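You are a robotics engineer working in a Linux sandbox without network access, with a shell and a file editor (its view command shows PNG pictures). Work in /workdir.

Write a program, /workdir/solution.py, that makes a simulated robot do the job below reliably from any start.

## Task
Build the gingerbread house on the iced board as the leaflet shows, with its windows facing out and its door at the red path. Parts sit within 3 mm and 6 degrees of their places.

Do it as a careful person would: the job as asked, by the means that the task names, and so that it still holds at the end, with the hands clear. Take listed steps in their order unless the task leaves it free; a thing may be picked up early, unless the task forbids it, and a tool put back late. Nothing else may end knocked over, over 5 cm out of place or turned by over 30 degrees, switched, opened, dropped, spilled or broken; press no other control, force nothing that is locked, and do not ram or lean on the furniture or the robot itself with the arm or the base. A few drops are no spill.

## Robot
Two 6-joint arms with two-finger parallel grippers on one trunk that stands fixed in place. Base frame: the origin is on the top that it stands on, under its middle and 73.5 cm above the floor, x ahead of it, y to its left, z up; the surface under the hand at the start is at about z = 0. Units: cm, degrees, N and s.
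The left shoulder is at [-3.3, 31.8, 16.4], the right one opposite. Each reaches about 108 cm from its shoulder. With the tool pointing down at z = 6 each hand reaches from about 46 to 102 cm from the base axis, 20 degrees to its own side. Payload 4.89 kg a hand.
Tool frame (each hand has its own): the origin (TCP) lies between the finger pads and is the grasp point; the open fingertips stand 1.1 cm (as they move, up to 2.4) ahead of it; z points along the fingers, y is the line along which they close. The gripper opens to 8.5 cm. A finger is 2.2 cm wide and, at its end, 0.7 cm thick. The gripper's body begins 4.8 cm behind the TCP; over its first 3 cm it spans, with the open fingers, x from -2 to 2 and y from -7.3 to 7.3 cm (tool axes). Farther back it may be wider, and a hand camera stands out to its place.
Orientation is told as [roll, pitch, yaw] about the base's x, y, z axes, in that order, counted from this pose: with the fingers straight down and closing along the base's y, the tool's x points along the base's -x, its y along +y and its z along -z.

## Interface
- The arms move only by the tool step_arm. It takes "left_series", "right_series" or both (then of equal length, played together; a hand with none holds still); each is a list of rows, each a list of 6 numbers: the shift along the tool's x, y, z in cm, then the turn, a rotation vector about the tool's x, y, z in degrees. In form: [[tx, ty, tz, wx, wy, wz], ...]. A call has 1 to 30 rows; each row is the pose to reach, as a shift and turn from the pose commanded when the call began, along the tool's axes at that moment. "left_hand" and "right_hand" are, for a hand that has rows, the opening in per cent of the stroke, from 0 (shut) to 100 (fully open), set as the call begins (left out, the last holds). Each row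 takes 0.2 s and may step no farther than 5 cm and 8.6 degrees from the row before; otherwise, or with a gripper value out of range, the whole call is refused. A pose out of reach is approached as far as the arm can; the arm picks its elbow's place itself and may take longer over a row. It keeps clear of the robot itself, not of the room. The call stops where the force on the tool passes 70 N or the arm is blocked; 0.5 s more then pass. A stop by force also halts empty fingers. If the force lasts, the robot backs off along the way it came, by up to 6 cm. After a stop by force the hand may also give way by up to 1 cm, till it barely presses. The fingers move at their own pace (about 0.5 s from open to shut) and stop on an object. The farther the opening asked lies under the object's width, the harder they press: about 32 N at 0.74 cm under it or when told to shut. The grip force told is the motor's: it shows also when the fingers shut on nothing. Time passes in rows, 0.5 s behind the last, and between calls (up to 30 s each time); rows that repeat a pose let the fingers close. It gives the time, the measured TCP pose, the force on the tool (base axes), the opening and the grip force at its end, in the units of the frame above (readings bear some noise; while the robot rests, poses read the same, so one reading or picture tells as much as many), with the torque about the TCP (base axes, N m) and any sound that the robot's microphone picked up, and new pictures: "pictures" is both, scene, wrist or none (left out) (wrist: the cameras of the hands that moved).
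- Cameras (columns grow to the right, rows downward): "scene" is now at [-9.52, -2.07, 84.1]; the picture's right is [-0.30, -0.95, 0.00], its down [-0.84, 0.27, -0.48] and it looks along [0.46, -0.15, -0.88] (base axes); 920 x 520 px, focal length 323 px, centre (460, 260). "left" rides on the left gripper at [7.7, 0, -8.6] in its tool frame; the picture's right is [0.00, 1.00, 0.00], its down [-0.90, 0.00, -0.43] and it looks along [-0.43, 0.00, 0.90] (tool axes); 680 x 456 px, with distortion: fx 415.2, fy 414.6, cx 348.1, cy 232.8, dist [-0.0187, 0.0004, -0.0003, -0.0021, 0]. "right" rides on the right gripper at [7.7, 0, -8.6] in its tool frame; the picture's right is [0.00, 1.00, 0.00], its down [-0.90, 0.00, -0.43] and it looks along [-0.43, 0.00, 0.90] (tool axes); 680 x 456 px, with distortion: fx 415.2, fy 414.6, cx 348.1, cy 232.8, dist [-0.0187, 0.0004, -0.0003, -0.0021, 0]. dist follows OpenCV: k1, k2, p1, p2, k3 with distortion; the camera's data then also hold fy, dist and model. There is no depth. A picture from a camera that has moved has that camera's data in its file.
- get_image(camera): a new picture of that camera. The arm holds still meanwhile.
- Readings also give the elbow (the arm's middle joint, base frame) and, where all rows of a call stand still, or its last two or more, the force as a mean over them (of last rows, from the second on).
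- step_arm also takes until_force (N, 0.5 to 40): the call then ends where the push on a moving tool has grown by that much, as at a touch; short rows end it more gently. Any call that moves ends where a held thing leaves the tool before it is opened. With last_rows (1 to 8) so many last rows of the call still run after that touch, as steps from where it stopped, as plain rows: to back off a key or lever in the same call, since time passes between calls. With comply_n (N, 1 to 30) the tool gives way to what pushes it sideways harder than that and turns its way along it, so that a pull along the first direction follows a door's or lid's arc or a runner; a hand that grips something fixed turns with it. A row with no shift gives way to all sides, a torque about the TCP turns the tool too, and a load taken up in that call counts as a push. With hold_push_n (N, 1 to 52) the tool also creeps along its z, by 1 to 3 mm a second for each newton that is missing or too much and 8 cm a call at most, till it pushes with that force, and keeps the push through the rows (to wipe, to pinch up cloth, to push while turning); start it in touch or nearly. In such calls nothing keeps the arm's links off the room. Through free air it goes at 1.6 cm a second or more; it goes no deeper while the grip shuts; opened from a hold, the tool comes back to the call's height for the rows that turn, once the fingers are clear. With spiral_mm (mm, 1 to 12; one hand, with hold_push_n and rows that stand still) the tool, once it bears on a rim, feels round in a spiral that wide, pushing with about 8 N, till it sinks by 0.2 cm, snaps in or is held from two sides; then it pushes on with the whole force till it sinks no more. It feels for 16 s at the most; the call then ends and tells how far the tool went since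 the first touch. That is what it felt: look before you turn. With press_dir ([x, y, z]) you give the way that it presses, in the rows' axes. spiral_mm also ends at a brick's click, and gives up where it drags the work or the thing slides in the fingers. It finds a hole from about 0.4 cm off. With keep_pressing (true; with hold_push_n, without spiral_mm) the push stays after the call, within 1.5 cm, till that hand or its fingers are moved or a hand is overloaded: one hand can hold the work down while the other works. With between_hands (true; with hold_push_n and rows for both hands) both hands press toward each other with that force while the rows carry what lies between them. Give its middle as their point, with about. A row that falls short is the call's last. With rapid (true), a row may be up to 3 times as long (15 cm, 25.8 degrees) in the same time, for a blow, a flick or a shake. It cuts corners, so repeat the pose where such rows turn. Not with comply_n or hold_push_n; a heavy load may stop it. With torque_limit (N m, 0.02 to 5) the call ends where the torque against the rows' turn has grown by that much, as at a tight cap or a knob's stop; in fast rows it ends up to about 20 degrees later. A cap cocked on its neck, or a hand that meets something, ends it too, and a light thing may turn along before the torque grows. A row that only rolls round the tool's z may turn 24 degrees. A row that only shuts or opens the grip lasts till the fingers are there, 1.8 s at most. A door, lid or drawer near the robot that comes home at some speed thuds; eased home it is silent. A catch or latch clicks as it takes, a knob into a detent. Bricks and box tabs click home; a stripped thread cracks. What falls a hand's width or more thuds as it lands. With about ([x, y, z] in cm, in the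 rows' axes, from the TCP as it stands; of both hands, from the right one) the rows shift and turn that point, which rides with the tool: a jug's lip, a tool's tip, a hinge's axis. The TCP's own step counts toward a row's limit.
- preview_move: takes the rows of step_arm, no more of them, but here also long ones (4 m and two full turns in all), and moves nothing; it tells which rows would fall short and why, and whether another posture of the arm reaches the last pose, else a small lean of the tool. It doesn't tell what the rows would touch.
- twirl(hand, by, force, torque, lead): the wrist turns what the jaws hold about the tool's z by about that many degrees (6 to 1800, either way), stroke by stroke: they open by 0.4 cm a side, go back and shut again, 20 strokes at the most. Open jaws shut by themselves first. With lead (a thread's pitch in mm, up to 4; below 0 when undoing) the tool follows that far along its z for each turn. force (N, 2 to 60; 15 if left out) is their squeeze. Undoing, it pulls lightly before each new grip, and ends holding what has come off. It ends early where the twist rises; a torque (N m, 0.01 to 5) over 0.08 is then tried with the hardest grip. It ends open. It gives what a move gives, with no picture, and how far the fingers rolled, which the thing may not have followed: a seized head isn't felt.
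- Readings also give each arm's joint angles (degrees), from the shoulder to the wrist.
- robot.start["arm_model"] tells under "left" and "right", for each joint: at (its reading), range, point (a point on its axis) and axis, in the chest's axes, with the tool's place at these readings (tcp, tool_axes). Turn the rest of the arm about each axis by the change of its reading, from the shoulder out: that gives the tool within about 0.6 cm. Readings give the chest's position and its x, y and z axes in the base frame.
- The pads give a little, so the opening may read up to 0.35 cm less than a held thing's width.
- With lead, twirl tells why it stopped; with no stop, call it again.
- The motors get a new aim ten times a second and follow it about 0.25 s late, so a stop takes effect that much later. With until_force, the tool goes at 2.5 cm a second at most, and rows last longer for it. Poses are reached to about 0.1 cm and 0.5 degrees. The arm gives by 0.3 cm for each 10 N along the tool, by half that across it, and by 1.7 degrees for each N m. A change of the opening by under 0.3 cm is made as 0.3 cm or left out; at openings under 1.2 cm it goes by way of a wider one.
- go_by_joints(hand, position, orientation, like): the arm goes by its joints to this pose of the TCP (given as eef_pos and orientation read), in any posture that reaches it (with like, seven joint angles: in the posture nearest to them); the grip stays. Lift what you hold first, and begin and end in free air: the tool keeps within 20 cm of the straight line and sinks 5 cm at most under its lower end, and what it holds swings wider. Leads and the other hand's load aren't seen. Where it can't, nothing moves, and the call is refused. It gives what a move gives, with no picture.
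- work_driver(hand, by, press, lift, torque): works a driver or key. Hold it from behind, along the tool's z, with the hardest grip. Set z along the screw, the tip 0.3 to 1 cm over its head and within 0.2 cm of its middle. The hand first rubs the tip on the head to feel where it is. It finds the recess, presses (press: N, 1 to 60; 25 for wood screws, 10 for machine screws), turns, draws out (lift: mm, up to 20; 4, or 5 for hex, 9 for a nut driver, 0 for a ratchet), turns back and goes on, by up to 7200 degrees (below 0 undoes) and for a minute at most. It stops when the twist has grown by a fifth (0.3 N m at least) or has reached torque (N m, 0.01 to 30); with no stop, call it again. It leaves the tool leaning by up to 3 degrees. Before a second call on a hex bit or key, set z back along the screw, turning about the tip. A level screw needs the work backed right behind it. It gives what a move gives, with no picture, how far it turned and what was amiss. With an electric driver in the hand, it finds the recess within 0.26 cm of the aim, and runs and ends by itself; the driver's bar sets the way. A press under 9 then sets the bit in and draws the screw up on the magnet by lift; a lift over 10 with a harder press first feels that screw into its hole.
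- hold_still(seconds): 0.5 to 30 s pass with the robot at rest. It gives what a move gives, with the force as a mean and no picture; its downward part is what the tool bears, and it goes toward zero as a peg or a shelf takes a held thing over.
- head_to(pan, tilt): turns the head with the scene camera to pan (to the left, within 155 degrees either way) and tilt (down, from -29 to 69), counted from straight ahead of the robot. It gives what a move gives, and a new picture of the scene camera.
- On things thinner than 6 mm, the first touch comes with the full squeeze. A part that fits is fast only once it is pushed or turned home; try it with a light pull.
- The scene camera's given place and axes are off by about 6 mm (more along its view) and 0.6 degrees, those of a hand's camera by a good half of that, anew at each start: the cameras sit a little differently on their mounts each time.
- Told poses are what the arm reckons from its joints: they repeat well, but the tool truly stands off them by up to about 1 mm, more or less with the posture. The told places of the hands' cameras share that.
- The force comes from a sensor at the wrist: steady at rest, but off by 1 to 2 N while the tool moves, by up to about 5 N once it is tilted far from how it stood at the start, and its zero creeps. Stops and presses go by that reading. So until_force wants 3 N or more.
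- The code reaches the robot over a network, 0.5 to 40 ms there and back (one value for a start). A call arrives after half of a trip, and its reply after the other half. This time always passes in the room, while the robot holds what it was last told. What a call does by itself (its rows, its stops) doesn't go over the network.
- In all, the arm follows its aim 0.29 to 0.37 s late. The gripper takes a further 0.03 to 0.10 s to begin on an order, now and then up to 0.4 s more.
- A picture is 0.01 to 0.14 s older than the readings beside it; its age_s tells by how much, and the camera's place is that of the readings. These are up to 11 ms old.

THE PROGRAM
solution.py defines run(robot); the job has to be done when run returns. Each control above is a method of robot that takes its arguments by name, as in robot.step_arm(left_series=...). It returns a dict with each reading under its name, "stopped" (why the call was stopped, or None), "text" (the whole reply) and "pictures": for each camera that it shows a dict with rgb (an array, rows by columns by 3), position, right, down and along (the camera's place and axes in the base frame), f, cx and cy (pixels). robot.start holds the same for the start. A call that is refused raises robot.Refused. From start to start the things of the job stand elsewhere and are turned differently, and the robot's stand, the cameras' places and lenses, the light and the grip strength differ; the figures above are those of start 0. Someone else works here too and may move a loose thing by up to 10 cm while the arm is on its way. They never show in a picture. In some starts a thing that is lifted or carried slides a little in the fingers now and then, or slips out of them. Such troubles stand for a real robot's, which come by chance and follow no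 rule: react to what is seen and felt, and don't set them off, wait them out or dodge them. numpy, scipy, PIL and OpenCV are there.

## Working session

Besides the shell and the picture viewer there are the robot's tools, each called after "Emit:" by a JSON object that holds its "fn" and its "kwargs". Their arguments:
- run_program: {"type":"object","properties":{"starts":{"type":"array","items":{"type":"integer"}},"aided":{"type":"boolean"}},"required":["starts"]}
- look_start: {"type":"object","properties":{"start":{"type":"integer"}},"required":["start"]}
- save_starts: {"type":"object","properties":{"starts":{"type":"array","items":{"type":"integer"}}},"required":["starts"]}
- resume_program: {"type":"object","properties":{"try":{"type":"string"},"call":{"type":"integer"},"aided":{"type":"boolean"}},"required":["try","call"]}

Start 0 reads:
clock: 0.0
left_eef_pos: [38.44, -5.43, 28.78]
left_orientation: [-0.1, 0.0, 0.0]
left_contact_force: [0.0, 0.0, 0.0]
left_moment: [0.0, 0.0, 0.0]
left_grip_width: 8.52
left_finger_force: 0.0
left_joint angles: [42.1, 9.5, 0.0, 88.4, 97.9, 90.0, 42.1]
left_elbow: [10.69, 36.8, 58.3]
right_eef_pos: [39.02, -48.92, 27.62]
right_orientation: [0.0, -0.1, 0.0]
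right_contact_force: [0.0, 0.0, 0.0]
right_moment: [0.0, 0.0, 0.0]
right_grip_width: 8.52
right_finger_force: 0.1
right_joint angles: [-35.4, -25.3, 0.0, 119.7, 94.5, 89.9, -35.4]
right_elbow: [-8.39, -30.92, 54.8]
chest position: [-0.01, 0.01, 16.39]
chest axes: [[1.0, 0.0004, 0.0], [-0.0004, 1.0, 0.0], [0.0, 0.0, 1.0]]
head pan, tilt: [-17.8, 61.3]
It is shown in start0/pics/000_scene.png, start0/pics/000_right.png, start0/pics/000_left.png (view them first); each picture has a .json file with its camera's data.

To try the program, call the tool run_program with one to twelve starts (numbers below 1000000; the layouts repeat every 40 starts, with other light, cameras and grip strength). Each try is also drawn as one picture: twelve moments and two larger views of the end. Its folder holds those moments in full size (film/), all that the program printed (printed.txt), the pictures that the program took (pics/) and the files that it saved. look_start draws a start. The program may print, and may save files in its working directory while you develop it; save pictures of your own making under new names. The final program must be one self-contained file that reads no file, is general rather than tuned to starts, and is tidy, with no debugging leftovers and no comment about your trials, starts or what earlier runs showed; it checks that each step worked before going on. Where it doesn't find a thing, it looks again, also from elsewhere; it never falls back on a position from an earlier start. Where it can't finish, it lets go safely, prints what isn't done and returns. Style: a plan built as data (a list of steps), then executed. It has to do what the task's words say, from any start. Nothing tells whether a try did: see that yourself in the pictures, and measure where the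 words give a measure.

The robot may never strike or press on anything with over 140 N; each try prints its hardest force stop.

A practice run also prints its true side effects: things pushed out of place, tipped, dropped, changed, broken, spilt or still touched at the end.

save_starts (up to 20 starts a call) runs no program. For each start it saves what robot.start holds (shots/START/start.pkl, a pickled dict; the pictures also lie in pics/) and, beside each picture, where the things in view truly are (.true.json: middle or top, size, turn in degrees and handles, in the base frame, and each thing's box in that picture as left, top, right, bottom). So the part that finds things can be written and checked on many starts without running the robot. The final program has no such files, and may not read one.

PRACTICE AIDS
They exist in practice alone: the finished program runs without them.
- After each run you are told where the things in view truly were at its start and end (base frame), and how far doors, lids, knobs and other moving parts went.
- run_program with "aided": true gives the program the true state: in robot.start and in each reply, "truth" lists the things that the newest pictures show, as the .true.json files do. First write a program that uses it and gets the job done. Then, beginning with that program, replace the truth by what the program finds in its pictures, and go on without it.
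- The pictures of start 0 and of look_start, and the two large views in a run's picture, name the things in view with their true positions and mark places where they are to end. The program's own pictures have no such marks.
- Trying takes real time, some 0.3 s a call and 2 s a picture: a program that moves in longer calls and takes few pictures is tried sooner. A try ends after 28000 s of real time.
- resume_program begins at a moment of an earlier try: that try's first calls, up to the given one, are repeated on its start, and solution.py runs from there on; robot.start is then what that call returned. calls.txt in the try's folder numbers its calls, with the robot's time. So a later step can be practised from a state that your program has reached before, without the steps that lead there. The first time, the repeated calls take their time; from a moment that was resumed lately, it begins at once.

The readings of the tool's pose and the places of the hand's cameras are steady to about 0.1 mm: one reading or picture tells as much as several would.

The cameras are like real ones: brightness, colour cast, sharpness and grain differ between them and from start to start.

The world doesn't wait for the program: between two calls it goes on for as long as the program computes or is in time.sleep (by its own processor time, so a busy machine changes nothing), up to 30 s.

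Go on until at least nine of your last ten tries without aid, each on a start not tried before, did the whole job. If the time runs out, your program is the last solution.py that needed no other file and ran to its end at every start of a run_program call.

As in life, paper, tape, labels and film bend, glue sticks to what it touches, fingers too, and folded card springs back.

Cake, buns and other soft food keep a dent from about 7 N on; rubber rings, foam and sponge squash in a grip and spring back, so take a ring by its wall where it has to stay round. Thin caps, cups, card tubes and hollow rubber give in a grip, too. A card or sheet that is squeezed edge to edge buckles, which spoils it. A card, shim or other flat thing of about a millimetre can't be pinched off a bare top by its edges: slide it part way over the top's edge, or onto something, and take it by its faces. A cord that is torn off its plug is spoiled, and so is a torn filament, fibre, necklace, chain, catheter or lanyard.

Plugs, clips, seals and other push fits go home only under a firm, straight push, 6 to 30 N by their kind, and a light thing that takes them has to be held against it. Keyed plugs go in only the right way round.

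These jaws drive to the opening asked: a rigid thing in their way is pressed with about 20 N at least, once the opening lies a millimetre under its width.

```bash
cd /workdir; ls -laR . | head -50; nproc; free -g; python3 -c "import numpy, scipy, cv2, PIL; print(numpy.__version__, scipy.__version__, cv2.__version__, PIL.__version__)"; python3 --version
```

```text
.:
total 16
drwxr-xr-x  4 agent agent 4096 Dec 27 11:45 .
drwxr-xr-x 22 root  root  4096 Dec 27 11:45 ..
drwxr-xr-x  2 agent agent 4096 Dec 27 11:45 pics
drwxr-xr-x  3 agent agent 4096 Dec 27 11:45 start0

./pics:
total 8
drwxr-xr-x 2 agent agent 4096 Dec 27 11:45 .
drwxr-xr-x 4 agent agent 4096 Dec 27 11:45 ..

./start0:
total 12
drwxr-xr-x 3 agent agent 4096 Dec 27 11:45 .
drwxr-xr-x 4 agent agent 4096 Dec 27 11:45 ..
drwxr-xr-x 2 agent agent 4096 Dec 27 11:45 pics

./start0/pics:
total 1372
drwxr-xr-x 2 agent agent   4096 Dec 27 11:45 .
drwxr-xr-x 3 agent agent   4096 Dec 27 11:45 ..
-rw-r--r-- 1 agent agent    271 Jan  1  1970 000_left.json
-rw-r--r-- 1 agent agent 367180 Jan  1  1970 000_left.png
-rw-r--r-- 1 agent agent    272 Jan  1  1970 000_right.json
-rw-r--r-- 1 agent agent 318419 Jan  1  1970 000_right.png
-rw-r--r-- 1 agent agent    193 Jan  1  1970 000_scene.json
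-rw-r--r-- 1 agent agent 692552 Jan  1  1970 000_scene.png
2
               total        used        free      shared  buff/cache   available
Mem:               3           0           3           0           0           3
Swap:              0           0           0
2.3.5 1.16.1 4.12.0 12.3.0
Python 3.13.15
```

View /workdir/start0/pics/000_scene.png

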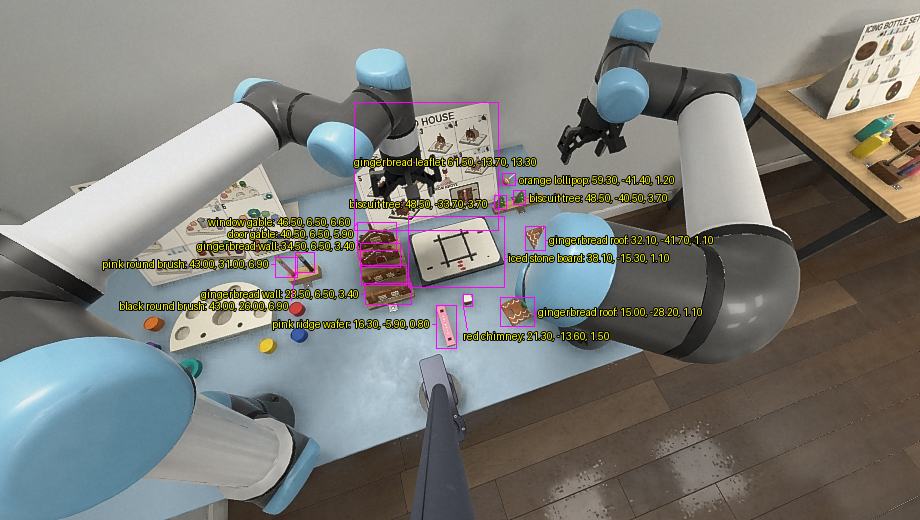

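View /workdir/start0/pics/000_right.png

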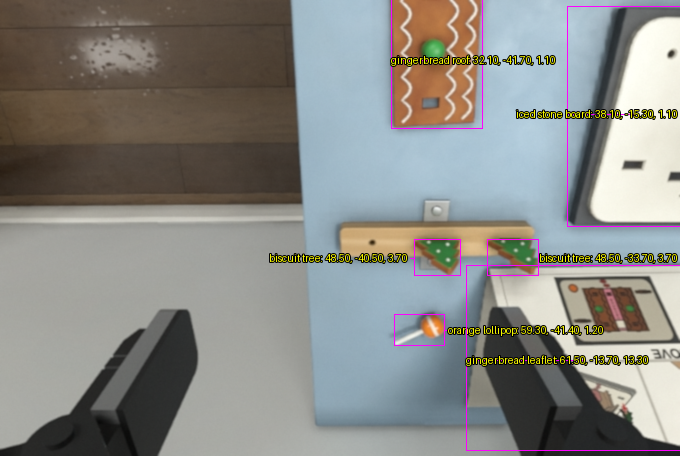

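View /workdir/start0/pics/000_left.png

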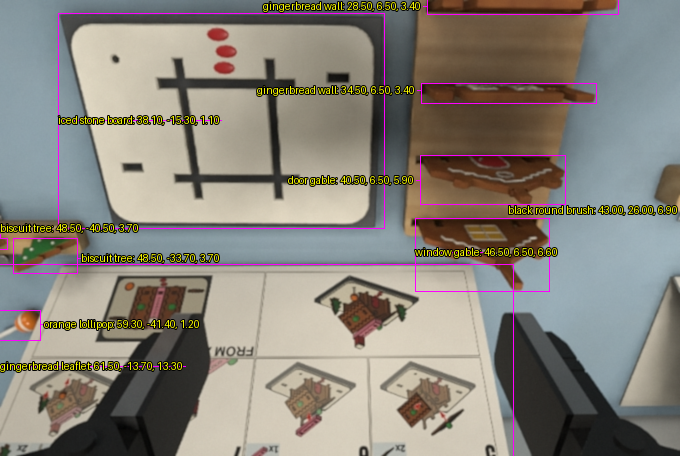

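Emit:
{"fn": "save_starts", "kwargs": {"starts": [0,1,2,3,4,5,6,7,8,9,10,11,12,13,14,15,16,17,18,19]}}

```text
shots/0: start.pkl, pics/000_scene.true.json, pics/000_right.true.json, pics/000_left.true.json
shots/1: start.pkl, pics/000_scene.true.json, pics/000_right.true.json, pics/000_left.true.json
shots/2: start.pkl, pics/000_scene.true.json, pics/000_right.true.json, pics/000_left.true.json
shots/3: start.pkl, pics/000_scene.true.json, pics/000_right.true.json, pics/000_left.true.json
shots/4: start.pkl, pics/000_scene.true.json, pics/000_right.true.json, pics/000_left.true.json
shots/5: start.pkl, pics/000_scene.true.json, pics/000_right.true.json, pics/000_left.true.json
shots/6: start.pkl, pics/000_scene.true.json, pics/000_right.true.json, pics/000_left.true.json
shots/7: start.pkl, pics/000_scene.true.json, pics/000_right.true.json, pics/000_left.true.json
shots/8: start.pkl, pics/000_scene.true.json, pics/000_right.true.json, pics/000_left.true.json
shots/9: start.pkl, pics/000_scene.true.json, pics/000_right.true.json, pics/000_left.true.json
shots/10: start.pkl, pics/000_scene.true.json, pics/000_right.true.json, pics/000_left.true.json
shots/11: start.pkl, pics/000_scene.true.json, pics/000_right.true.json, pics/000_left.true.json
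shots/12: start.pkl, pics/000_scene.true.json, pics/000_right.true.json, pics/000_left.true.json
shots/13: start.pkl, pics/000_scene.true.json, pics/000_right.true.json, pics/000_left.true.json
shots/14: start.pkl, pics/000_scene.true.json, pics/000_right.true.json, pics/000_left.true.json
shots/15: start.pkl, pics/000_scene.true.json, pics/000_right.true.json, pics/000_left.true.json
shots/16: start.pkl, pics/000_scene.true.json, pics/000_right.true.json, pics/000_left.true.json
shots/17: start.pkl, pics/000_scene.true.json, pics/000_right.true.json, pics/000_left.true.json
shots/18: start.pkl, pics/000_scene.true.json, pics/000_right.true.json, pics/000_left.true.json
shots/19: start.pkl, pics/000_scene.true.json, pics/000_right.true.json, pics/000_left.true.json
```

```bash
cd /workdir; cat start0/pics/*.json; ls -R shots | head -40; cat shots/0/pics/*scene*.true.json
```

```text
{"position": [30.72, -5.46, 37.42], "right": [-0.0002, 1.0, -0.0002], "down": [0.9025, 0.0002, 0.4305], "along": [0.4305, -0.0, -0.9025], "f": 415.2, "cx": 348.1, "cy": 232.8, "fy": 414.6, "dist": [-0.0187, 0.0004, -0.0003, -0.0021, 0], "model": "radial", "age_s": 0.023}{"position": [31.35, -48.96, 36.23], "right": [-0.0002, 1.0, 0.0019], "down": [0.902, -0.0007, 0.4318], "along": [0.4318, 0.0017, -0.902], "f": 415.2, "cx": 348.1, "cy": 232.8, "fy": 414.6, "dist": [-0.0187, 0.0004, -0.0003, -0.0021, 0], "model": "radial", "age_s": 0.043}{"position": [-9.52, -2.07, 84.1], "right": [-0.3045, -0.9525, 0.0], "down": [-0.8351, 0.267, -0.4809], "along": [0.458, -0.1464, -0.8768], "f": 322.7, "cx": 460.0, "cy": 260.0, "age_s": 0.052}shots:
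0
1
10
11
12
13
14
15
16
17
18
19
2
3
4
5
6
7
8
9

shots/0:
pics
start.pkl

shots/0/pics:
000_left.json
000_left.png
000_left.true.json
000_right.json
000_right.png
000_right.true.json
000_scene.json
000_scene.png
000_scene.true.json

shots/1:
pics
start.pkl
{"time_s": 0.0, "things": [{"name": "iced stone board", "centre": [38.1, -15.3, 1.1], "size": [25.0, 18.0, 2.1], "yaw": -90.0, "tilt": 0, "foot_top_z": [0.0, 2.1], "box": [408, 216, 504, 287]}, {"name": "gingerbread wall", "centre": [28.5, 6.5, 3.4], "size": [11.6, 0.6, 6.0], "yaw": -90.0, "tilt": 0, "foot_top_z": [0.4, 6.4], "box": [365, 283, 411, 304]}, {"name": "gingerbread wall", "centre": [34.5, 6.5, 3.4], "size": [11.6, 0.6, 6.0], "yaw": -90.0, "tilt": 0, "foot_top_z": [0.4, 6.4], "box": [361, 265, 406, 285]}, {"name": "door gable", "centre": [40.5, 6.5, 5.9], "size": [10.8, 0.6, 11.0], "yaw": -90.0, "tilt": 0, "foot_top_z": [0.4, 11.4], "box": [360, 243, 400, 267]}, {"name": "window gable", "centre": [46.5, 6.5, 6.6], "size": [10.8, 0.6, 12.3], "yaw": -90.0, "tilt": 0, "foot_top_z": [0.4, 12.7], "box": [357, 222, 396, 250]}, {"name": "gingerbread roof", "centre": [15.0, -28.2, 1.1], "size": [6.8, 11.6, 2.2], "yaw": -170.0, "tilt": 0, "foot_top_z": [0.0, 2.2], "box": [500, 297, 534, 326]}, {"name": "gingerbread roof", "centre": [32.1, -41.7, 1.1], "size": [6.8, 11.6, 2.2], "yaw": 93.0, "tilt": 0, "foot_top_z": [0.0, 2.2], "box": [525, 226, 545, 250]}, {"name": "pink ridge wafer", "centre": [16.3, -5.9, 0.8], "size": [2.2, 11.2, 1.5], "yaw": -91.0, "tilt": 0, "foot_top_z": [0.0, 1.5], "box": [436, 305, 456, 348]}, {"name": "red chimney", "centre": [21.3, -13.6, 1.5], "size": [2.0, 2.0, 3.0], "yaw": -3.0, "tilt": 0, "foot_top_z": [0.0, 3.0], "box": [463, 294, 472, 306]}, {"name": "biscuit tree", "centre": [48.5,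 -40.5, 3.7], "size": [4.2, 0.6, 6.6], "yaw": -90.0, "tilt": 0, "foot_top_z": [0.4, 7.0], "box": [513, 190, 525, 204]}, {"name": "biscuit tree", "centre": [48.5, -33.7, 3.7], "size": [4.2, 0.6, 6.6], "yaw": -90.0, "tilt": 0, "foot_top_z": [0.4, 7.0], "box": [494, 195, 506, 209]}, {"name": "orange lollipop", "centre": [59.3, -41.4, 1.2], "size": [2.2, 2.2, 5.4], "yaw": -156.0, "tilt": 95, "foot_top_z": [-0.5, 2.9], "box": [502, 173, 515, 185]}, {"name": "gingerbread leaflet", "centre": [61.5, -13.7, 13.3], "size": [42.0, 19.3, 26.5], "yaw": -90.0, "tilt": 0, "foot_top_z": [0.0, 26.5], "box": [354, 102, 498, 230]}, {"name": "black round brush", "centre": [43.0, 26.0, 6.9], "size": [1.2, 1.2, 12.7], "yaw": -90.0, "tilt": 0, "foot_top_z": [0.5, 13.2], "box": [295, 252, 314, 272]}, {"name": "pink round brush", "centre": [43.0, 31.0, 6.9], "size": [1.2, 1.2, 12.7], "yaw": -90.0, "tilt": 0, "foot_top_z": [0.5, 13.2], "box": [275, 257, 297, 277]}]}
```

Emit:
{"fn": "save_starts", "kwargs": {"starts": [20,21,22,23,24,25,26,27,28,29,30,31,32,33,34,35,36,37,38,39]}}

```text
shots/20: start.pkl, pics/000_scene.true.json, pics/000_right.true.json, pics/000_left.true.json
shots/21: start.pkl, pics/000_scene.true.json, pics/000_right.true.json, pics/000_left.true.json
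shots/22: start.pkl, pics/000_scene.true.json, pics/000_right.true.json, pics/000_left.true.json
shots/23: start.pkl, pics/000_scene.true.json, pics/000_right.true.json, pics/000_left.true.json
shots/24: start.pkl, pics/000_scene.true.json, pics/000_right.true.json, pics/000_left.true.json
shots/25: start.pkl, pics/000_scene.true.json, pics/000_right.true.json, pics/000_left.true.json
shots/26: start.pkl, pics/000_scene.true.json, pics/000_right.true.json, pics/000_left.true.json
shots/27: start.pkl, pics/000_scene.true.json, pics/000_right.true.json, pics/000_left.true.json
shots/28: start.pkl, pics/000_scene.true.json, pics/000_right.true.json, pics/000_left.true.json
shots/29: start.pkl, pics/000_scene.true.json, pics/000_right.true.json, pics/000_left.true.json
shots/30: start.pkl, pics/000_scene.true.json, pics/000_right.true.json, pics/000_left.true.json
shots/31: start.pkl, pics/000_scene.true.json, pics/000_right.true.json, pics/000_left.true.json
shots/32: start.pkl, pics/000_scene.true.json, pics/000_right.true.json, pics/000_left.true.json
shots/33: start.pkl, pics/000_scene.true.json, pics/000_right.true.json, pics/000_left.true.json
shots/34: start.pkl, pics/000_scene.true.json, pics/000_right.true.json, pics/000_left.true.json
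shots/35: start.pkl, pics/000_scene.true.json, pics/000_right.true.json, pics/000_left.true.json
shots/36: start.pkl, pics/000_scene.true.json, pics/000_right.true.json, pics/000_left.true.json
shots/37: start.pkl, pics/000_scene.true.json, pics/000_right.true.json, pics/000_left.true.json
shots/38: start.pkl, pics/000_scene.true.json, pics/000_right.true.json, pics/000_left.true.json
shots/39: start.pkl, pics/000_scene.true.json, pics/000_right.true.json, pics/000_left.true.json
```

```bash
cd /workdir; cat > /tmp/a.py <<'E'
import json,pickle,sys
for s in range(20):
    d={}
    t=json.load(open(f'shots/{s}/pics/000_scene.true.json'))
    st=pickle.load(open(f'shots/{s}/start.pkl','rb'))
    print('---',s, st['left_eef_pos'],st['right_eef_pos'],st.get('head pan, tilt'))
    for th in t['things']:
        print('  ',th['name'],th['centre'],th['size'],th['yaw'],th['tilt'],{k:v for k,v in th.items() if k not in('name','centre','size','yaw','tilt','box','foot_top_z')} or '')
st=pickle.load(open(f'shots/0/start.pkl','rb'))
for k,v in st.items():
    if k!='pictures': print(k,':',v)
print({k:{a:(b if a!='rgb' else b.shape) for a,b in v.items()} for k,v in st['pictures'].items()})
E
python3 /tmp/a.py
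```

```text
--- 0 [38.44, -5.43, 28.78] [39.02, -48.92, 27.62] [-17.8, 61.3]
   iced stone board [38.1, -15.3, 1.1] [25.0, 18.0, 2.1] -90.0 0 
   gingerbread wall [28.5, 6.5, 3.4] [11.6, 0.6, 6.0] -90.0 0 
   gingerbread wall [34.5, 6.5, 3.4] [11.6, 0.6, 6.0] -90.0 0 
   door gable [40.5, 6.5, 5.9] [10.8, 0.6, 11.0] -90.0 0 
   window gable [46.5, 6.5, 6.6] [10.8, 0.6, 12.3] -90.0 0 
   gingerbread roof [15.0, -28.2, 1.1] [6.8, 11.6, 2.2] -170.0 0 
   gingerbread roof [32.1, -41.7, 1.1] [6.8, 11.6, 2.2] 93.0 0 
   pink ridge wafer [16.3, -5.9, 0.8] [2.2, 11.2, 1.5] -91.0 0 
   red chimney [21.3, -13.6, 1.5] [2.0, 2.0, 3.0] -3.0 0 
   biscuit tree [48.5, -40.5, 3.7] [4.2, 0.6, 6.6] -90.0 0 
   biscuit tree [48.5, -33.7, 3.7] [4.2, 0.6, 6.6] -90.0 0 
   orange lollipop [59.3, -41.4, 1.2] [2.2, 2.2, 5.4] -156.0 95 
   gingerbread leaflet [61.5, -13.7, 13.3] [42.0, 19.3, 26.5] -90.0 0 
   black round brush [43.0, 26.0, 6.9] [1.2, 1.2, 12.7] -90.0 0 
   pink round brush [43.0, 31.0, 6.9] [1.2, 1.2, 12.7] -90.0 0 
--- 1 [47.47, 0.11, 25.61] [42.97, -50.86, 31.84] [-16.6, 65.4]
   iced stone board [35.0, -11.0, 1.1] [25.0, 18.0, 2.1] -90.0 0 
   gingerbread wall [23.5, 11.5, 3.4] [11.6, 0.6, 6.0] -90.0 0 
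   gingerbread wall [29.5, 11.5, 3.4] [11.6, 0.6, 6.0] -90.0 0 
   door gable [35.5, 11.5, 5.9] [10.8, 0.6, 11.0] -90.0 0 
   window gable [41.5, 11.5, 6.6] [10.8, 0.6, 12.3] -90.0 0 
   gingerbread roof [5.4, -24.0, 1.1] [6.8, 11.6, 2.2] 36.0 0 
   gingerbread roof [31.0, -32.6, 1.1] [6.8, 11.6, 2.2] -137.0 0 
   pink ridge wafer [17.1, -6.0, 0.8] [2.2, 11.2, 1.5] 148.0 0 
   red chimney [20.5, -22.3, 1.5] [2.0, 2.0, 3.0] 16.0 0 
   biscuit tree [43.5, -35.5, 3.7] [4.2, 0.6, 6.6] -90.0 0 
   biscuit tree [43.5, -28.7, 3.7] [4.2, 0.6, 6.6] -90.0 0 
   gingerbread leaflet [57.8, -9.7, 13.3] [42.0, 19.3, 26.5] -89.0 0 
   black round brush [38.0, 31.0, 6.9] [1.2, 1.2, 12.7] -90.0 0 
   pink round brush [38.0, 36.0, 6.9] [1.2, 1.2, 12.7] -90.0 0 
--- 2 [56.1, -0.63, 30.87] [46.22, -41.73, 32.92] [-8.0, 62.6]
   iced stone board [35.4, -19.1, 1.1] [25.0, 18.0, 2.1] 91.0 0 
   gingerbread wall [28.5, 11.5, 3.4] [11.6, 0.6, 6.0] -90.0 0 
   gingerbread wall [34.5, 11.5, 3.4] [11.6, 0.6, 6.0] -90.0 0 
   door gable [40.5, 11.5, 5.9] [10.8, 0.6, 11.0] -90.0 0 
   window gable [46.5, 11.5, 6.6] [10.8, 0.6, 12.3] -90.0 0 
   gingerbread roof [20.9, -38.6, 1.1] [6.8, 11.6, 2.2] -83.0 0 
   gingerbread roof [18.8, -15.5, 1.1] [6.8, 11.6, 2.2] 169.0 0 
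   pink ridge wafer [16.8, -26.8, 0.8] [2.2, 11.2, 1.5] 86.0 0 
   red chimney [28.6, -2.5, 1.5] [2.0, 2.0, 3.0] -41.0 0 
   biscuit tree [48.5, -35.5, 3.7] [4.2, 0.6, 6.6] -90.0 0 
   biscuit tree [48.5, -28.7, 3.7] [4.2, 0.6, 6.6] -90.0 0 
   orange lollipop [52.8, -37.4, 1.2] [2.2, 2.2, 5.4] 74.0 95 
   gingerbread leaflet [62.9, -11.1, 13.3] [42.0, 19.3, 26.5] -89.0 0 
   black round brush [43.0, 31.0, 6.9] [1.2, 1.2, 12.7] -90.0 0 
--- 3 [47.4, -3.3, 29.42] [44.21, -47.18, 33.07] [-11.0, 64.9]
   iced stone board [35.0, -9.7, 1.1] [25.0, 18.0, 2.1] -91.0 0 
   gingerbread wall [23.5, 11.5, 3.4] [11.6, 0.6, 6.0] -90.0 0 
   gingerbread wall [29.5, 11.5, 3.4] [11.6, 0.6, 6.0] -90.0 0 
   door gable [35.5, 11.5, 5.9] [10.8, 0.6, 11.0] -90.0 0 
   window gable [41.5, 11.5, 6.6] [10.8, 0.6, 12.3] -90.0 0 
   gingerbread roof [3.9, -29.3, 1.1] [6.8, 11.6, 2.2] -106.0 0 
   gingerbread roof [30.4, -34.1, 1.1] [6.8, 11.6, 2.2] 169.0 0 
   pink ridge wafer [16.6, -15.3, 0.8] [2.2, 11.2, 1.5] -88.0 0 
   red chimney [13.6, -8.9, 1.5] [2.0, 2.0, 3.0] 167.0 0 
   biscuit tree [43.5, -35.5, 3.7] [4.2, 0.6, 6.6] -90.0 0 
   biscuit tree [43.5, -28.7, 3.7] [4.2, 0.6, 6.6] -90.0 0 
   orange lollipop [56.3, -39.7, 1.2] [2.2, 2.2, 5.4] 155.0 95 
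   gingerbread leaflet [57.4, -11.5, 13.3] [42.0, 19.3, 26.5] -91.0 0 
   black round brush [38.0, 31.0, 6.9] [1.2, 1.2, 12.7] -90.0 0 
--- 4 [38.72, -3.54, 34.16] [45.24, -47.8, 25.99] [-0.9, 66.6]
   iced stone board [34.4, -11.5, 1.1] [25.0, 18.0, 2.1] -91.0 0 
   gingerbread wall [23.5, 11.5, 3.4] [11.6, 0.6, 6.0] -90.0 0 
   gingerbread wall [29.5, 11.5, 3.4] [11.6, 0.6, 6.0] -90.0 0 
   door gable [35.5, 11.5, 5.9] [10.8, 0.6, 11.0] -90.0 0 
   window gable [41.5, 11.5, 6.6] [10.8, 0.6, 12.3] -90.0 0 
   gingerbread roof [9.9, -25.9, 1.1] [6.8, 11.6, 2.2] -24.0 0 
   gingerbread roof [53.5, -37.8, 1.1] [6.8, 11.6, 2.2] -62.0 0 
   pink ridge wafer [11.3, 11.9, 0.8] [2.2, 11.2, 1.5] 52.0 0 
   red chimney [15.3, -4.6, 1.5] [2.0, 2.0, 3.0] -114.0 0 
   biscuit tree [43.5, -35.5, 3.7] [4.2, 0.6, 6.6] -90.0 0 
   biscuit tree [43.5, -28.7, 3.7] [4.2, 0.6, 6.6] -90.0 0 
   orange lollipop [27.0, -33.8, 1.2] [2.2, 2.2, 5.4] -42.0 95 
   gingerbread leaflet [56.5, -8.6, 13.3] [42.0, 19.3, 26.5] -91.0 0 
   black round brush [38.0, 31.0, 6.9] [1.2, 1.2, 12.7] -90.0 0 
--- 5 [55.99, 3.73, 25.18] [42.92, -42.9, 29.99] [-4.3, 64.9]
   iced stone board [35.4, -10.3, 1.1] [25.0, 18.0, 2.1] -96.0 0 
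   gingerbread wall [23.5, 11.5, 3.4] [11.6, 0.6, 6.0] -90.0 0 
   gingerbread wall [29.5, 11.5, 3.4] [11.6, 0.6, 6.0] -90.0 0 
   door gable [35.5, 11.5, 5.9] [10.8, 0.6, 11.0] -90.0 0 
   window gable [41.5, 11.5, 6.6] [10.8, 0.6, 12.3] -90.0 0 
   gingerbread roof [27.6, -35.1, 1.1] [6.8, 11.6, 2.2] 80.0 0 
   gingerbread roof [11.4, -28.2, 1.1] [6.8, 11.6, 2.2] -177.0 0 
   pink ridge wafer [10.9, -16.1, 0.8] [2.2, 11.2, 1.5] -121.0 0 
   red chimney [38.5, -31.9, 1.5] [2.0, 2.0, 3.0] 31.0 0 
   biscuit tree [43.5, -35.5, 3.7] [4.2, 0.6, 6.6] -90.0 0 
   biscuit tree [43.5, -28.7, 3.7] [4.2, 0.6, 6.6] -90.0 0 
   orange lollipop [55.0, -37.1, 1.2] [2.2, 2.2, 5.4] -118.0 95 
   gingerbread leaflet [58.0, -11.9, 13.3] [42.0, 19.3, 26.5] -91.0 0 
   black round brush [38.0, 31.0, 6.9] [1.2, 1.2, 12.7] -90.0 0 
   pink round brush [38.0, 36.0, 6.9] [1.2, 1.2, 12.7] -90.0 0 
--- 6 [47.4, -1.7, 27.99] [45.45, -56.16, 34.92] [-24.5, 62.9]
   iced stone board [40.7, -17.0, 1.1] [25.0, 18.0, 2.1] -91.0 0 
   gingerbread wall [28.5, 6.5, 3.4] [11.6, 0.6, 6.0] -90.0 0 
   gingerbread wall [34.5, 6.5, 3.4] [11.6, 0.6, 6.0] -90.0 0 
   door gable [40.5, 6.5, 5.9] [10.8, 0.6, 11.0] -90.0 0 
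   window gable [46.5, 6.5, 6.6] [10.8, 0.6, 12.3] -90.0 0 
   gingerbread roof [22.3, -28.8, 1.1] [6.8, 11.6, 2.2] -138.0 0 
   gingerbread roof [38.9, -38.1, 1.1] [6.8, 11.6, 2.2] 179.0 0 
   pink ridge wafer [13.8, -8.6, 0.8] [2.2, 11.2, 1.5] -68.0 0 
   biscuit tree [48.5, -40.5, 3.7] [4.2, 0.6, 6.6] -90.0 0 
   biscuit tree [48.5, -33.7, 3.7] [4.2, 0.6, 6.6] -90.0 0 
   gingerbread leaflet [62.9, -16.0, 13.3] [42.0, 19.3, 26.5] -90.0 0 
   black round brush [43.0, 26.0, 6.9] [1.2, 1.2, 12.7] -90.0 0 
   pink round brush [43.0, 31.0, 6.9] [1.2, 1.2, 12.7] -90.0 0 
--- 7 [47.46, -2.12, 26.66] [20.83, -91.58, 30.06] [-47.2, 61.7]
   iced stone board [36.3, -39.4, 1.1] [25.0, 18.0, 2.1] -88.0 0 
   gingerbread wall [23.5, -18.5, 3.4] [11.6, 0.6, 6.0] -90.0 0 
   gingerbread wall [29.5, -18.5, 3.4] [11.6, 0.6, 6.0] -90.0 0 
   door gable [35.5, -18.5, 5.9] [10.8, 0.6, 11.0] -90.0 0 
   window gable [41.5, -18.5, 6.6] [10.8, 0.6, 12.3] -90.0 0 
   gingerbread roof [11.9, -64.9, 1.1] [6.8, 11.6, 2.2] -108.0 0 
   gingerbread roof [32.9, -71.0, 1.1] [6.8, 11.6, 2.2] 160.0 0 
   pink ridge wafer [19.8, -40.5, 0.8] [2.2, 11.2, 1.5] -5.0 0 
   red chimney [17.1, -22.0, 1.5] [2.0, 2.0, 3.0] 16.0 0 
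   biscuit tree [43.5, -65.5, 3.7] [4.2, 0.6, 6.6] -90.0 0 
   biscuit tree [43.5, -58.7, 3.7] [4.2, 0.6, 6.6] -90.0 0 
   black round brush [38.0, 1.0, 6.9] [1.2, 1.2, 12.7] -90.0 0 
   pink round brush [38.0, 6.0, 6.9] [1.2, 1.2, 12.7] -90.0 0 
   red paint pot [28.0, 6.5, 1.2] [3.6, 3.6, 2.4] -90.0 0 
   paint set leaflet [57.9, 25.0, 13.3] [42.0, 19.3, 26.5] -90.0 0 
   blue paint pot [20.5, 6.5, 1.2] [3.6, 3.6, 2.4] -90.0 0 
--- 8 [55.31, -9.31, 25.53] [20.68, -92.58, 33.7] [-38.2, 61.5]
   iced stone board [38.8, -37.0, 1.1] [25.0, 18.0, 2.1] -92.0 0 
   gingerbread wall [28.5, -13.5, 3.4] [11.6, 0.6, 6.0] -90.0 0 
   gingerbread wall [34.5, -13.5, 3.4] [11.6, 0.6, 6.0] -90.0 0 
   door gable [40.5, -13.5, 5.9] [10.8, 0.6, 11.0] -90.0 0 
   window gable [46.5, -13.5, 6.6] [10.8, 0.6, 12.3] -90.0 0 
   gingerbread roof [11.2, -56.0, 1.1] [6.8, 11.6, 2.2] 146.0 0 
   gingerbread roof [36.4, -58.7, 1.1] [6.8, 11.6, 2.2] 175.0 0 
   pink ridge wafer [22.9, -33.8, 0.8] [2.2, 11.2, 1.5] 159.0 0 
   red chimney [36.4, -69.1, 1.5] [2.0, 2.0, 3.0] -18.0 0 
   biscuit tree [48.5, -60.5, 3.7] [4.2, 0.6, 6.6] -90.0 0 
   biscuit tree [48.5, -53.7, 3.7] [4.2, 0.6, 6.6] -90.0 0 
   gingerbread leaflet [60.6, -28.3, 13.3] [42.0, 19.3, 26.5] -88.0 0 
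   black round brush [43.0, 6.0, 6.9] [1.2, 1.2, 12.7] -90.0 0 
   pink round brush [43.0, 11.0, 6.9] [1.2, 1.2, 12.7] -90.0 0 
   red paint pot [33.0, 11.5, 1.2] [3.6, 3.6, 2.4] -90.0 0 
   paint set leaflet [62.9, 30.0, 13.3] [42.0, 19.3, 26.5] -90.0 0 
--- 9 [38.66, -4.08, 33.73] [20.74, -92.24, 32.67] [-60.8, 50.7]
   iced stone board [42.1, -56.9, 1.1] [25.0, 18.0, 2.1] -89.0 0 
   gingerbread wall [28.5, -33.5, 3.4] [11.6, 0.6, 6.0] -90.0 0 
   gingerbread wall [34.5, -33.5, 3.4] [11.6, 0.6, 6.0] -90.0 0 
   door gable [40.5, -33.5, 5.9] [10.8, 0.6, 11.0] -90.0 0 
   window gable [46.5, -33.5, 6.6] [10.8, 0.6, 12.3] -90.0 0 
   gingerbread roof [19.6, -83.0, 1.1] [6.8, 11.6, 2.2] -138.0 0 
   gingerbread roof [17.1, -67.1, 1.1] [6.8, 11.6, 2.2] 118.0 0 
   red chimney [30.1, -86.5, 1.5] [2.0, 2.0, 3.0] -107.0 0 
   biscuit tree [48.5, -80.5, 3.7] [4.2, 0.6, 6.6] -90.0 0 
   biscuit tree [48.5, -73.7, 3.7] [4.2, 0.6, 6.6] -90.0 0 
   orange lollipop [44.5, -81.2, 1.1] [2.2, 2.2, 5.4] 20.0 90 
   pink round brush [43.0, -9.0, 6.9] [1.2, 1.2, 12.7] -90.0 0 
   black round brush [43.0, -14.0, 6.9] [1.2, 1.2, 12.7] -90.0 0 
   red paint pot [33.0, -8.5, 1.2] [3.6, 3.6, 2.4] -90.0 0 
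   paint stand [38.2, 10.0, 1.5] [25.2, 15.8, 3.0] -90.0 0 
   blue paint pot [25.5, -8.5, 1.2] [3.6, 3.6, 2.4] -90.0 0 
--- 10 [47.48, -1.25, 24.44] [45.68, -53.79, 25.19] [-8.0, 63.4]
   iced stone board [36.3, -11.6, 1.1] [25.0, 18.0, 2.1] -89.0 0 
   gingerbread wall [23.5, 11.5, 3.4] [11.6, 0.6, 6.0] -90.0 0 
   gingerbread wall [29.5, 11.5, 3.4] [11.6, 0.6, 6.0] -90.0 0 
   door gable [35.5, 11.5, 5.9] [10.8, 0.6, 11.0] -90.0 0 
   window gable [41.5, 11.5, 6.6] [10.8, 0.6, 12.3] -90.0 0 
   gingerbread roof [7.0, -19.0, 1.1] [6.8, 11.6, 2.2] -87.0 0 
   gingerbread roof [16.5, -29.2, 1.1] [6.8, 11.6, 2.2] 102.0 0 
   pink ridge wafer [18.9, -14.2, 0.8] [2.2, 11.2, 1.5] -28.0 0 
   red chimney [12.9, 1.0, 1.5] [2.0, 2.0, 3.0] -116.0 0 
   biscuit tree [43.5, -35.5, 3.7] [4.2, 0.6, 6.6] -90.0 0 
   biscuit tree [43.5, -28.7, 3.7] [4.2, 0.6, 6.6] -90.0 0 
   gingerbread leaflet [57.8, -11.2, 13.3] [42.0, 19.3, 26.5] -91.0 0 
   black round brush [38.0, 31.0, 6.9] [1.2, 1.2, 12.7] -90.0 0 
   pink round brush [38.0, 36.0, 6.9] [1.2, 1.2, 12.7] -90.0 0 
--- 11 [47.42, 1.4, 29.99] [45.24, -43.98, 33.7] [-17.3, 61.1]
   iced stone board [38.4, -12.9, 1.1] [25.0, 18.0, 2.1] -176.0 0 
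   gingerbread wall [28.5, 6.5, 3.4] [11.6, 0.6, 6.0] -90.0 0 
   gingerbread wall [34.5, 6.5, 3.4] [11.6, 0.6, 6.0] -90.0 0 
   door gable [40.5, 6.5, 5.9] [10.8, 0.6, 11.0] -90.0 0 
   window gable [46.5, 6.5, 6.6] [10.8, 0.6, 12.3] -90.0 0 
   gingerbread roof [26.3, -43.9, 1.1] [6.8, 11.6, 2.2] -62.0 0 
   gingerbread roof [38.9, -36.0, 1.1] [6.8, 11.6, 2.2] -172.0 0 
   pink ridge wafer [17.8, -23.6, 0.8] [2.2, 11.2, 1.5] 147.0 0 
   red chimney [22.7, -0.6, 1.5] [2.0, 2.0, 3.0] -83.0 0 
   biscuit tree [48.5, -40.5, 3.7] [4.2, 0.6, 6.6] -90.0 0 
   biscuit tree [48.5, -33.7, 3.7] [4.2, 0.6, 6.6] -90.0 0 
   orange lollipop [41.4, -47.3, 1.2] [2.2, 2.2, 5.4] 123.0 95 
   gingerbread leaflet [62.9, -16.0, 13.3] [42.0, 19.3, 26.5] -90.0 0 
   black round brush [43.0, 26.0, 6.9] [1.2, 1.2, 12.7] -90.0 0 
   pink round brush [43.0, 31.0, 6.9] [1.2, 1.2, 12.7] -90.0 0 
   red paint pot [33.0, 31.5, 1.2] [3.6, 3.6, 2.4] -90.0 0 
--- 12 [47.46, -1.19, 26.52] [45.63, -48.52, 31.02] [-16.5, 64.3]
   iced stone board [40.6, -16.2, 1.1] [25.0, 18.0, 2.1] -86.0 0 
   gingerbread wall [28.5, 6.5, 3.4] [11.6, 0.6, 6.0] -90.0 0 
   gingerbread wall [34.5, 6.5, 3.4] [11.6, 0.6, 6.0] -90.0 0 
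   door gable [40.5, 6.5, 5.9] [10.8, 0.6, 11.0] -90.0 0 
   window gable [46.5, 6.5, 6.6] [10.8, 0.6, 12.3] -90.0 0 
   gingerbread roof [17.8, -19.2, 1.1] [6.8, 11.6, 2.2] -173.0 0 
   gingerbread roof [36.3, -39.6, 1.1] [6.8, 11.6, 2.2] -177.0 0 
   pink ridge wafer [10.1, 1.3, 0.8] [2.2, 11.2, 1.5] -172.0 0 
   red chimney [24.9, -29.3, 1.5] [2.0, 2.0, 3.0] -104.0 0 
   biscuit tree [48.5, -40.5, 3.7] [4.2, 0.6, 6.6] -90.0 0 
   biscuit tree [48.5, -33.7, 3.7] [4.2, 0.6, 6.6] -90.0 0 
   orange lollipop [43.6, -38.1, 1.1] [2.2, 2.2, 5.4] 128.0 90 
   gingerbread leaflet [62.9, -16.0, 13.3] [42.0, 19.3, 26.5] -90.0 0 
   black round brush [43.0, 26.0, 6.9] [1.2, 1.2, 12.7] -90.0 0 
   pink round brush [43.0, 31.0, 6.9] [1.2, 1.2, 12.7] -90.0 0 
   red paint pot [33.0, 31.5, 1.2] [3.6, 3.6, 2.4] -90.0 0 
--- 13 [47.22, -4.78, 28.95] [42.76, -46.63, 25.17] [-4.0, 64.6]
   iced stone board [34.9, -10.5, 1.1] [25.0, 18.0, 2.1] -94.0 0 
   gingerbread wall [23.5, 11.5, 3.4] [11.6, 0.6, 6.0] -90.0 0 
   gingerbread wall [29.5, 11.5, 3.4] [11.6, 0.6, 6.0] -90.0 0 
   door gable [35.5, 11.5, 5.9] [10.8, 0.6, 11.0] -90.0 0 
   window gable [41.5, 11.5, 6.6] [10.8, 0.6, 12.3] -90.0 0 
   gingerbread roof [11.4, -28.8, 1.1] [6.8, 11.6, 2.2] 62.0 0 
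   gingerbread roof [24.2, -32.9, 1.1] [6.8, 11.6, 2.2] -170.0 0 
   pink ridge wafer [18.6, -12.4, 0.8] [2.2, 11.2, 1.5] 6.0 0 
   red chimney [16.2, 7.8, 1.5] [2.0, 2.0, 3.0] -71.0 0 
   biscuit tree [43.5, -35.5, 3.7] [4.2, 0.6, 6.6] -90.0 0 
   biscuit tree [43.5, -28.7, 3.7] [4.2, 0.6, 6.6] -90.0 0 
   orange lollipop [34.7, -34.4, 1.2] [2.2, 2.2, 5.4] 156.0 95 
   gingerbread leaflet [57.3, -23.7, 13.3] [42.0, 19.3, 26.5] -90.0 0 
   black round brush [38.0, 31.0, 6.9] [1.2, 1.2, 12.7] -90.0 0 
--- 14 [47.5, 0.22, 28.71] [39.31, -50.43, 28.77] [-38.5, 55.0]
   iced stone board [39.8, -16.1, 1.1] [25.0, 18.0, 2.1] -92.0 0 
   gingerbread wall [28.5, 6.5, 3.4] [11.6, 0.6, 6.0] -90.0 0 
   gingerbread wall [34.5, 6.5, 3.4] [11.6, 0.6, 6.0] -90.0 0 
   door gable [40.5, 6.5, 5.9] [10.8, 0.6, 11.0] -90.0 0 
   window gable [46.5, 6.5, 6.6] [10.8, 0.6, 12.3] -90.0 0 
   gingerbread roof [32.8, -37.2, 1.1] [6.8, 11.6, 2.2] 162.0 0 
   pink ridge wafer [18.2, -21.1, 0.8] [2.2, 11.2, 1.5] -173.0 0 
   red chimney [37.4, -47.7, 1.5] [2.0, 2.0, 3.0] -11.0 0 
   biscuit tree [48.5, -40.5, 3.7] [4.2, 0.6, 6.6] -90.0 0 
   biscuit tree [48.5, -33.7, 3.7] [4.2, 0.6, 6.6] -90.0 0 
   orange lollipop [59.8, -44.1, 1.2] [2.2, 2.2, 5.4] -7.0 95 
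   gingerbread leaflet [61.8, -14.4, 13.3] [42.0, 19.3, 26.5] -90.0 0 
   black round brush [43.0, 26.0, 6.9] [1.2, 1.2, 12.7] -90.0 0 
   pink round brush [43.0, 31.0, 6.9] [1.2, 1.2, 12.7] -90.0 0 
   red paint pot [33.0, 31.5, 1.2] [3.6, 3.6, 2.4] -90.0 0 
--- 15 [56.03, -2.73, 32.54] [36.17, -50.01, 29.6] [-9.8, 63.5]
   iced stone board [41.7, -14.9, 1.1] [25.0, 18.0, 2.1] -89.0 0 
   gingerbread wall [28.5, 6.5, 3.4] [11.6, 0.6, 6.0] -90.0 0 
   gingerbread wall [34.5, 6.5, 3.4] [11.6, 0.6, 6.0] -90.0 0 
   door gable [40.5, 6.5, 5.9] [10.8, 0.6, 11.0] -90.0 0 
   window gable [46.5, 6.5, 6.6] [10.8, 0.6, 12.3] -90.0 0 
   gingerbread roof [17.4, -31.1, 1.1] [6.8, 11.6, 2.2] -146.0 0 
   gingerbread roof [34.4, -37.9, 1.1] [6.8, 11.6, 2.2] 173.0 0 
   pink ridge wafer [20.2, -9.3, 0.8] [2.2, 11.2, 1.5] 138.0 0 
   red chimney [41.4, -40.2, 1.5] [2.0, 2.0, 3.0] -59.0 0 
   biscuit tree [48.5, -40.5, 3.7] [4.2, 0.6, 6.6] -90.0 0 
   biscuit tree [48.5, -33.7, 3.7] [4.2, 0.6, 6.6] -90.0 0 
   gingerbread leaflet [63.0, -15.4, 13.3] [42.0, 19.3, 26.5] -90.0 0 
   black round brush [43.0, 26.0, 6.9] [1.2, 1.2, 12.7] -90.0 0 
   pink round brush [43.0, 31.0, 6.9] [1.2, 1.2, 12.7] -90.0 0 
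--- 16 [38.58, -4.73, 34.35] [40.58, -53.17, 28.29] [-17.8, 68.3]
   iced stone board [31.3, -11.3, 1.1] [25.0, 18.0, 2.1] -91.0 0 
   gingerbread wall [18.5, 11.5, 3.4] [11.6, 0.6, 6.0] -90.0 0 
   gingerbread wall [24.5, 11.5, 3.4] [11.6, 0.6, 6.0] -90.0 0 
   door gable [30.5, 11.5, 5.9] [10.8, 0.6, 11.0] -90.0 0 
   window gable [36.5, 11.5, 6.6] [10.8, 0.6, 12.3] -90.0 0 
   gingerbread roof [0.7, -14.8, 1.1] [6.8, 11.6, 2.2] 18.0 0 
   gingerbread roof [26.8, -36.4, 1.1] [6.8, 11.6, 2.2] 9.0 0 
   pink ridge wafer [11.3, -4.6, 0.8] [2.2, 11.2, 1.5] 179.0 0 
   red chimney [18.3, -19.8, 1.5] [2.0, 2.0, 3.0] -70.0 0 
   biscuit tree [38.5, -35.5, 3.7] [4.2, 0.6, 6.6] -90.0 0 
   biscuit tree [38.5, -28.7, 3.7] [4.2, 0.6, 6.6] -90.0 0 
   orange lollipop [10.6, -27.3, 1.2] [2.2, 2.2, 5.4] -123.0 95 
   gingerbread leaflet [52.5, -5.0, 13.3] [42.0, 19.3, 26.5] -89.0 0 
--- 17 [56.04, -2.56, 30.27] [51.24, -52.11, 26.42] [-16.5, 64.3]
   iced stone board [30.5, -10.7, 1.1] [25.0, 18.0, 2.1] -89.0 0 
   gingerbread wall [23.5, 11.5, 3.4] [11.6, 0.6, 6.0] -90.0 0 
   gingerbread wall [29.5, 11.5, 3.4] [11.6, 0.6, 6.0] -90.0 0 
   door gable [35.5, 11.5, 5.9] [10.8, 0.6, 11.0] -90.0 0 
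   window gable [41.5, 11.5, 6.6] [10.8, 0.6, 12.3] -90.0 0 
   gingerbread roof [12.1, -17.1, 1.1] [6.8, 11.6, 2.2] 37.0 0 
   gingerbread roof [30.3, -34.6, 1.1] [6.8, 11.6, 2.2] -91.0 0 
   red chimney [30.7, -40.8, 1.5] [2.0, 2.0, 3.0] -174.0 0 
   biscuit tree [43.5, -35.5, 3.7] [4.2, 0.6, 6.6] -90.0 0 
   biscuit tree [43.5, -28.7, 3.7] [4.2, 0.6, 6.6] -90.0 0 
   orange lollipop [38.2, -43.8, 1.2] [2.2, 2.2, 5.4] -172.0 95 
   gingerbread leaflet [57.6, -0.5, 13.3] [42.0, 19.3, 26.5] -89.0 0 
--- 18 [56.06, -1.85, 31.72] [38.46, -48.28, 34.2] [-3.2, 65.3]
   iced stone board [35.2, -10.5, 1.1] [25.0, 18.0, 2.1] -91.0 0 
   gingerbread wall [23.5, 11.5, 3.4] [11.6, 0.6, 6.0] -90.0 0 
   gingerbread wall [29.5, 11.5, 3.4] [11.6, 0.6, 6.0] -90.0 0 
   door gable [35.5, 11.5, 5.9] [10.8, 0.6, 11.0] -90.0 0 
   window gable [41.5, 11.5, 6.6] [10.8, 0.6, 12.3] -90.0 0 
   gingerbread roof [9.7, -20.2, 1.1] [6.8, 11.6, 2.2] -45.0 0 
   gingerbread roof [23.8, -35.8, 1.1] [6.8, 11.6, 2.2] -9.0 0 
   pink ridge wafer [13.9, -4.0, 0.8] [2.2, 11.2, 1.5] -83.0 0 
   red chimney [18.1, 2.3, 1.5] [2.0, 2.0, 3.0] -113.0 0 
   biscuit tree [43.5, -35.5, 3.7] [4.2, 0.6, 6.6] -90.0 0 
   biscuit tree [43.5, -28.7, 3.7] [4.2, 0.6, 6.6] -90.0 0 
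   orange lollipop [39.1, -41.5, 1.2] [2.2, 2.2, 5.4] 169.0 95 
   gingerbread leaflet [57.9, -11.0, 13.3] [42.0, 19.3, 26.5] -90.0 0 
--- 19 [55.95, -4.25, 30.92] [44.3, -46.51, 34.27] [-28.9, 62.7]
   iced stone board [40.3, -14.8, 1.1] [25.0, 18.0, 2.1] -88.0 0 
   gingerbread wall [28.5, 6.5, 3.4] [11.6, 0.6, 6.0] -90.0 0 
   gingerbread wall [34.5, 6.5, 3.4] [11.6, 0.6, 6.0] -90.0 0 
   door gable [40.5, 6.5, 5.9] [10.8, 0.6, 11.0] -90.0 0 
   window gable [46.5, 6.5, 6.6] [10.8, 0.6, 12.3] -90.0 0 
   gingerbread roof [39.0, -41.0, 1.1] [6.8, 11.6, 2.2] 167.0 0 
   pink ridge wafer [21.0, -9.9, 0.8] [2.2, 11.2, 1.5] -173.0 0 
   red chimney [15.6, -13.6, 1.5] [2.0, 2.0, 3.0] 49.0 0 
   biscuit tree [48.5, -40.5, 3.7] [4.2, 0.6, 6.6] -90.0 0 
   biscuit tree [48.5, -33.7, 3.7] [4.2, 0.6, 6.6] -90.0 0 
   orange lollipop [25.6, -21.6, 1.2] [2.2, 2.2, 5.4] -115.0 95 
   gingerbread leaflet [62.9, -16.0, 13.3] [42.0, 19.3, 26.5] -90.0 0 
   black round brush [43.0, 26.0, 6.9] [1.2, 1.2, 12.7] -90.0 0 
   pink round brush [43.0, 31.0, 6.9] [1.2, 1.2, 12.7] -90.0 0 
stopped : None
text : clock: 0.0
left_eef_pos: [38.44, -5.43, 28.78]
left_orientation: [-0.1, 0.0, 0.0]
left_contact_force: [0.0, 0.0, 0.0]
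left_moment: [0.0, 0.0, 0.0]
left_grip_width: 8.52
left_finger_force: 0.0
left_joint angles: [42.1, 9.5, 0.0, 88.4, 97.9, 90.0, 42.1]
left_elbow: [10.69, 36.8, 58.3]
right_eef_pos: [39.02, -48.92, 27.62]
right_orientation: [0.0, -0.1, 0.0]
right_contact_force: [0.0, 0.0, 0.0]
right_moment: [0.0, 0.0, 0.0]
right_grip_width: 8.52
right_finger_force: 0.1
right_joint angles: [-35.4, -25.3, 0.0, 119.7, 94.5, 89.9, -35.4]
right_elbow: [-8.39, -30.92, 54.8]
chest position: [-0.01, 0.01, 16.39]
chest axes: [[1.0, 0.0004, 0.0], [-0.0004, 1.0, 0.0], [0.0, 0.0, 1.0]]
head pan, tilt: [-17.8, 61.3]
clock : 0.0
left_eef_pos : [38.44, -5.43, 28.78]
left_orientation : [-0.1, 0.0, 0.0]
left_contact_force : [0.0, 0.0, 0.0]
left_moment : [0.0, 0.0, 0.0]
left_grip_width : 8.52
left_finger_force : 0.0
left_joint angles : [42.1, 9.5, 0.0, 88.4, 97.9, 90.0, 42.1]
left_elbow : [10.69, 36.8, 58.3]
right_eef_pos : [39.02, -48.92, 27.62]
right_orientation : [0.0, -0.1, 0.0]
right_contact_force : [0.0, 0.0, 0.0]
right_moment : [0.0, 0.0, 0.0]
right_grip_width : 8.52
right_finger_force : 0.1
right_joint angles : [-35.4, -25.3, 0.0, 119.7, 94.5, 89.9, -35.4]
right_elbow : [-8.39, -30.92, 54.8]
chest position : [-0.01, 0.01, 16.39]
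chest axes : [[1.0, 0.0004, 0.0], [-0.0004, 1.0, 0.0], [0.0, 0.0, 1.0]]
head pan, tilt : [-17.8, 61.3]
arm_model : {'left': {'at': [42.12, 9.52, 0.0, 88.35, 97.94, 89.97, 42.12], 'range': [[-170.0, 170.0], [-95.0, 112.0], [0.0, 0.0], [2.0, 164.0], [-66.0, 273.0], [-170.0, 170.0], [-175.0, 175.0]], 'point': [[6.0, 42.0, 0.0], [-3.26, 31.76, 0.0], [-3.26, 31.76, 0.0], [10.74, 36.77, 41.92], [39.54, 10.72, 36.55], [31.02, 1.3, 36.55], [38.45, -5.42, 26.57]], 'axis': [[0.0, 0.0, -1.0], [0.6707, 0.7417, 0.0], [0.0, 0.0, 0.0], [0.6707, 0.7417, 0.0], [-0.6707, -0.7417, 0.0], [0.7417, -0.6707, 0.0013], [-0.0006, 0.0013, 1.0]], 'slides': [False, False, False, False, False, False, False], 'tcp': [38.46, -5.43, 12.36], 'tool_axes': [[-1.0, 0.0001, -0.0006], [0.0001, 1.0, -0.0013], [0.0006, -0.0013, -1.0]]}, 'right': {'at': [-35.37, -25.32, 0.0, 119.73, 94.46, 89.91, -35.36], 'range': [[-170.0, 170.0], [-95.0, 112.0], [0.0, 0.0], [2.0, 164.0], [-66.0, 273.0], [-170.0, 170.0], [-175.0, 175.0]], 'point': [[6.0, -42.0, 0.0], [13.99, -30.75, 0.0], [13.99, -30.75, 0.0], [-8.42, -30.91, 38.42], [23.45, -53.53, 35.4], [30.8, -43.18, 35.4], [38.98, -48.96, 25.41]], 'axis': [[0.0, 0.0, 1.0], [0.5789, 0.8154, 0.0], [0.0, 0.0, 0.0], [0.5789, 0.8154, 0.0], [-0.5789, -0.8154, 0.0], [-0.8154, 0.5789, -0.0009], [0.0017, 0.0008, -1.0]], 'slides': [False, False, False, False, False, False, False], 'tcp': [39.0, -48.94, 11.21], 'tool_axes': [[-1.0, 0.0002, -0.0017], [0.0002, 1.0, 0.0008], [0.0017, 0.0008, -1.0]]}}
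{'scene': {'position': array([-9.52, -2.07, 84.1 ]), 'right': array([-0.3045, -0.9525,  0.    ]), 'down': array([-0.8351,  0.267 , -0.4809]), 'along': array([ 0.458 , -0.1464, -0.8768]), 'f': 322.7, 'cx': 460.0, 'cy': 260.0, 'age_s': 0.052, 'rgb': (520, 920, 3)}, 'right': {'position': array([ 31.35, -48.96,  36.23]), 'right': array([-2.0e-04,  1.0e+00,  1.9e-03]), 'down': array([ 9.020e-01, -7.000e-04,  4.318e-01]), 'along': array([ 0.4318,  0.0017, -0.902 ]), 'f': 415.2, 'cx': 348.1, 'cy': 232.8, 'fy': 414.6, 'dist': array([-0.0187,  0.0004, -0.0003, -0.0021,  0.    ]), 'model': 'radial', 'age_s': 0.043, 'rgb': (456, 680, 3)}, 'left': {'position': array([30.72, -5.46, 37.42]), 'right': array([-2.e-04,  1.e+00, -2.e-04]), 'down': array([9.025e-01, 2.000e-04, 4.305e-01]), 'along': array([ 0.4305, -0.    , -0.9025]), 'f': 415.2, 'cx': 348.1, 'cy': 232.8, 'fy': 414.6, 'dist': array([-0.0187,  0.0004, -0.0003, -0.0021,  0.    ]), 'model': 'radial', 'age_s': 0.023, 'rgb': (456, 680, 3)}}
```

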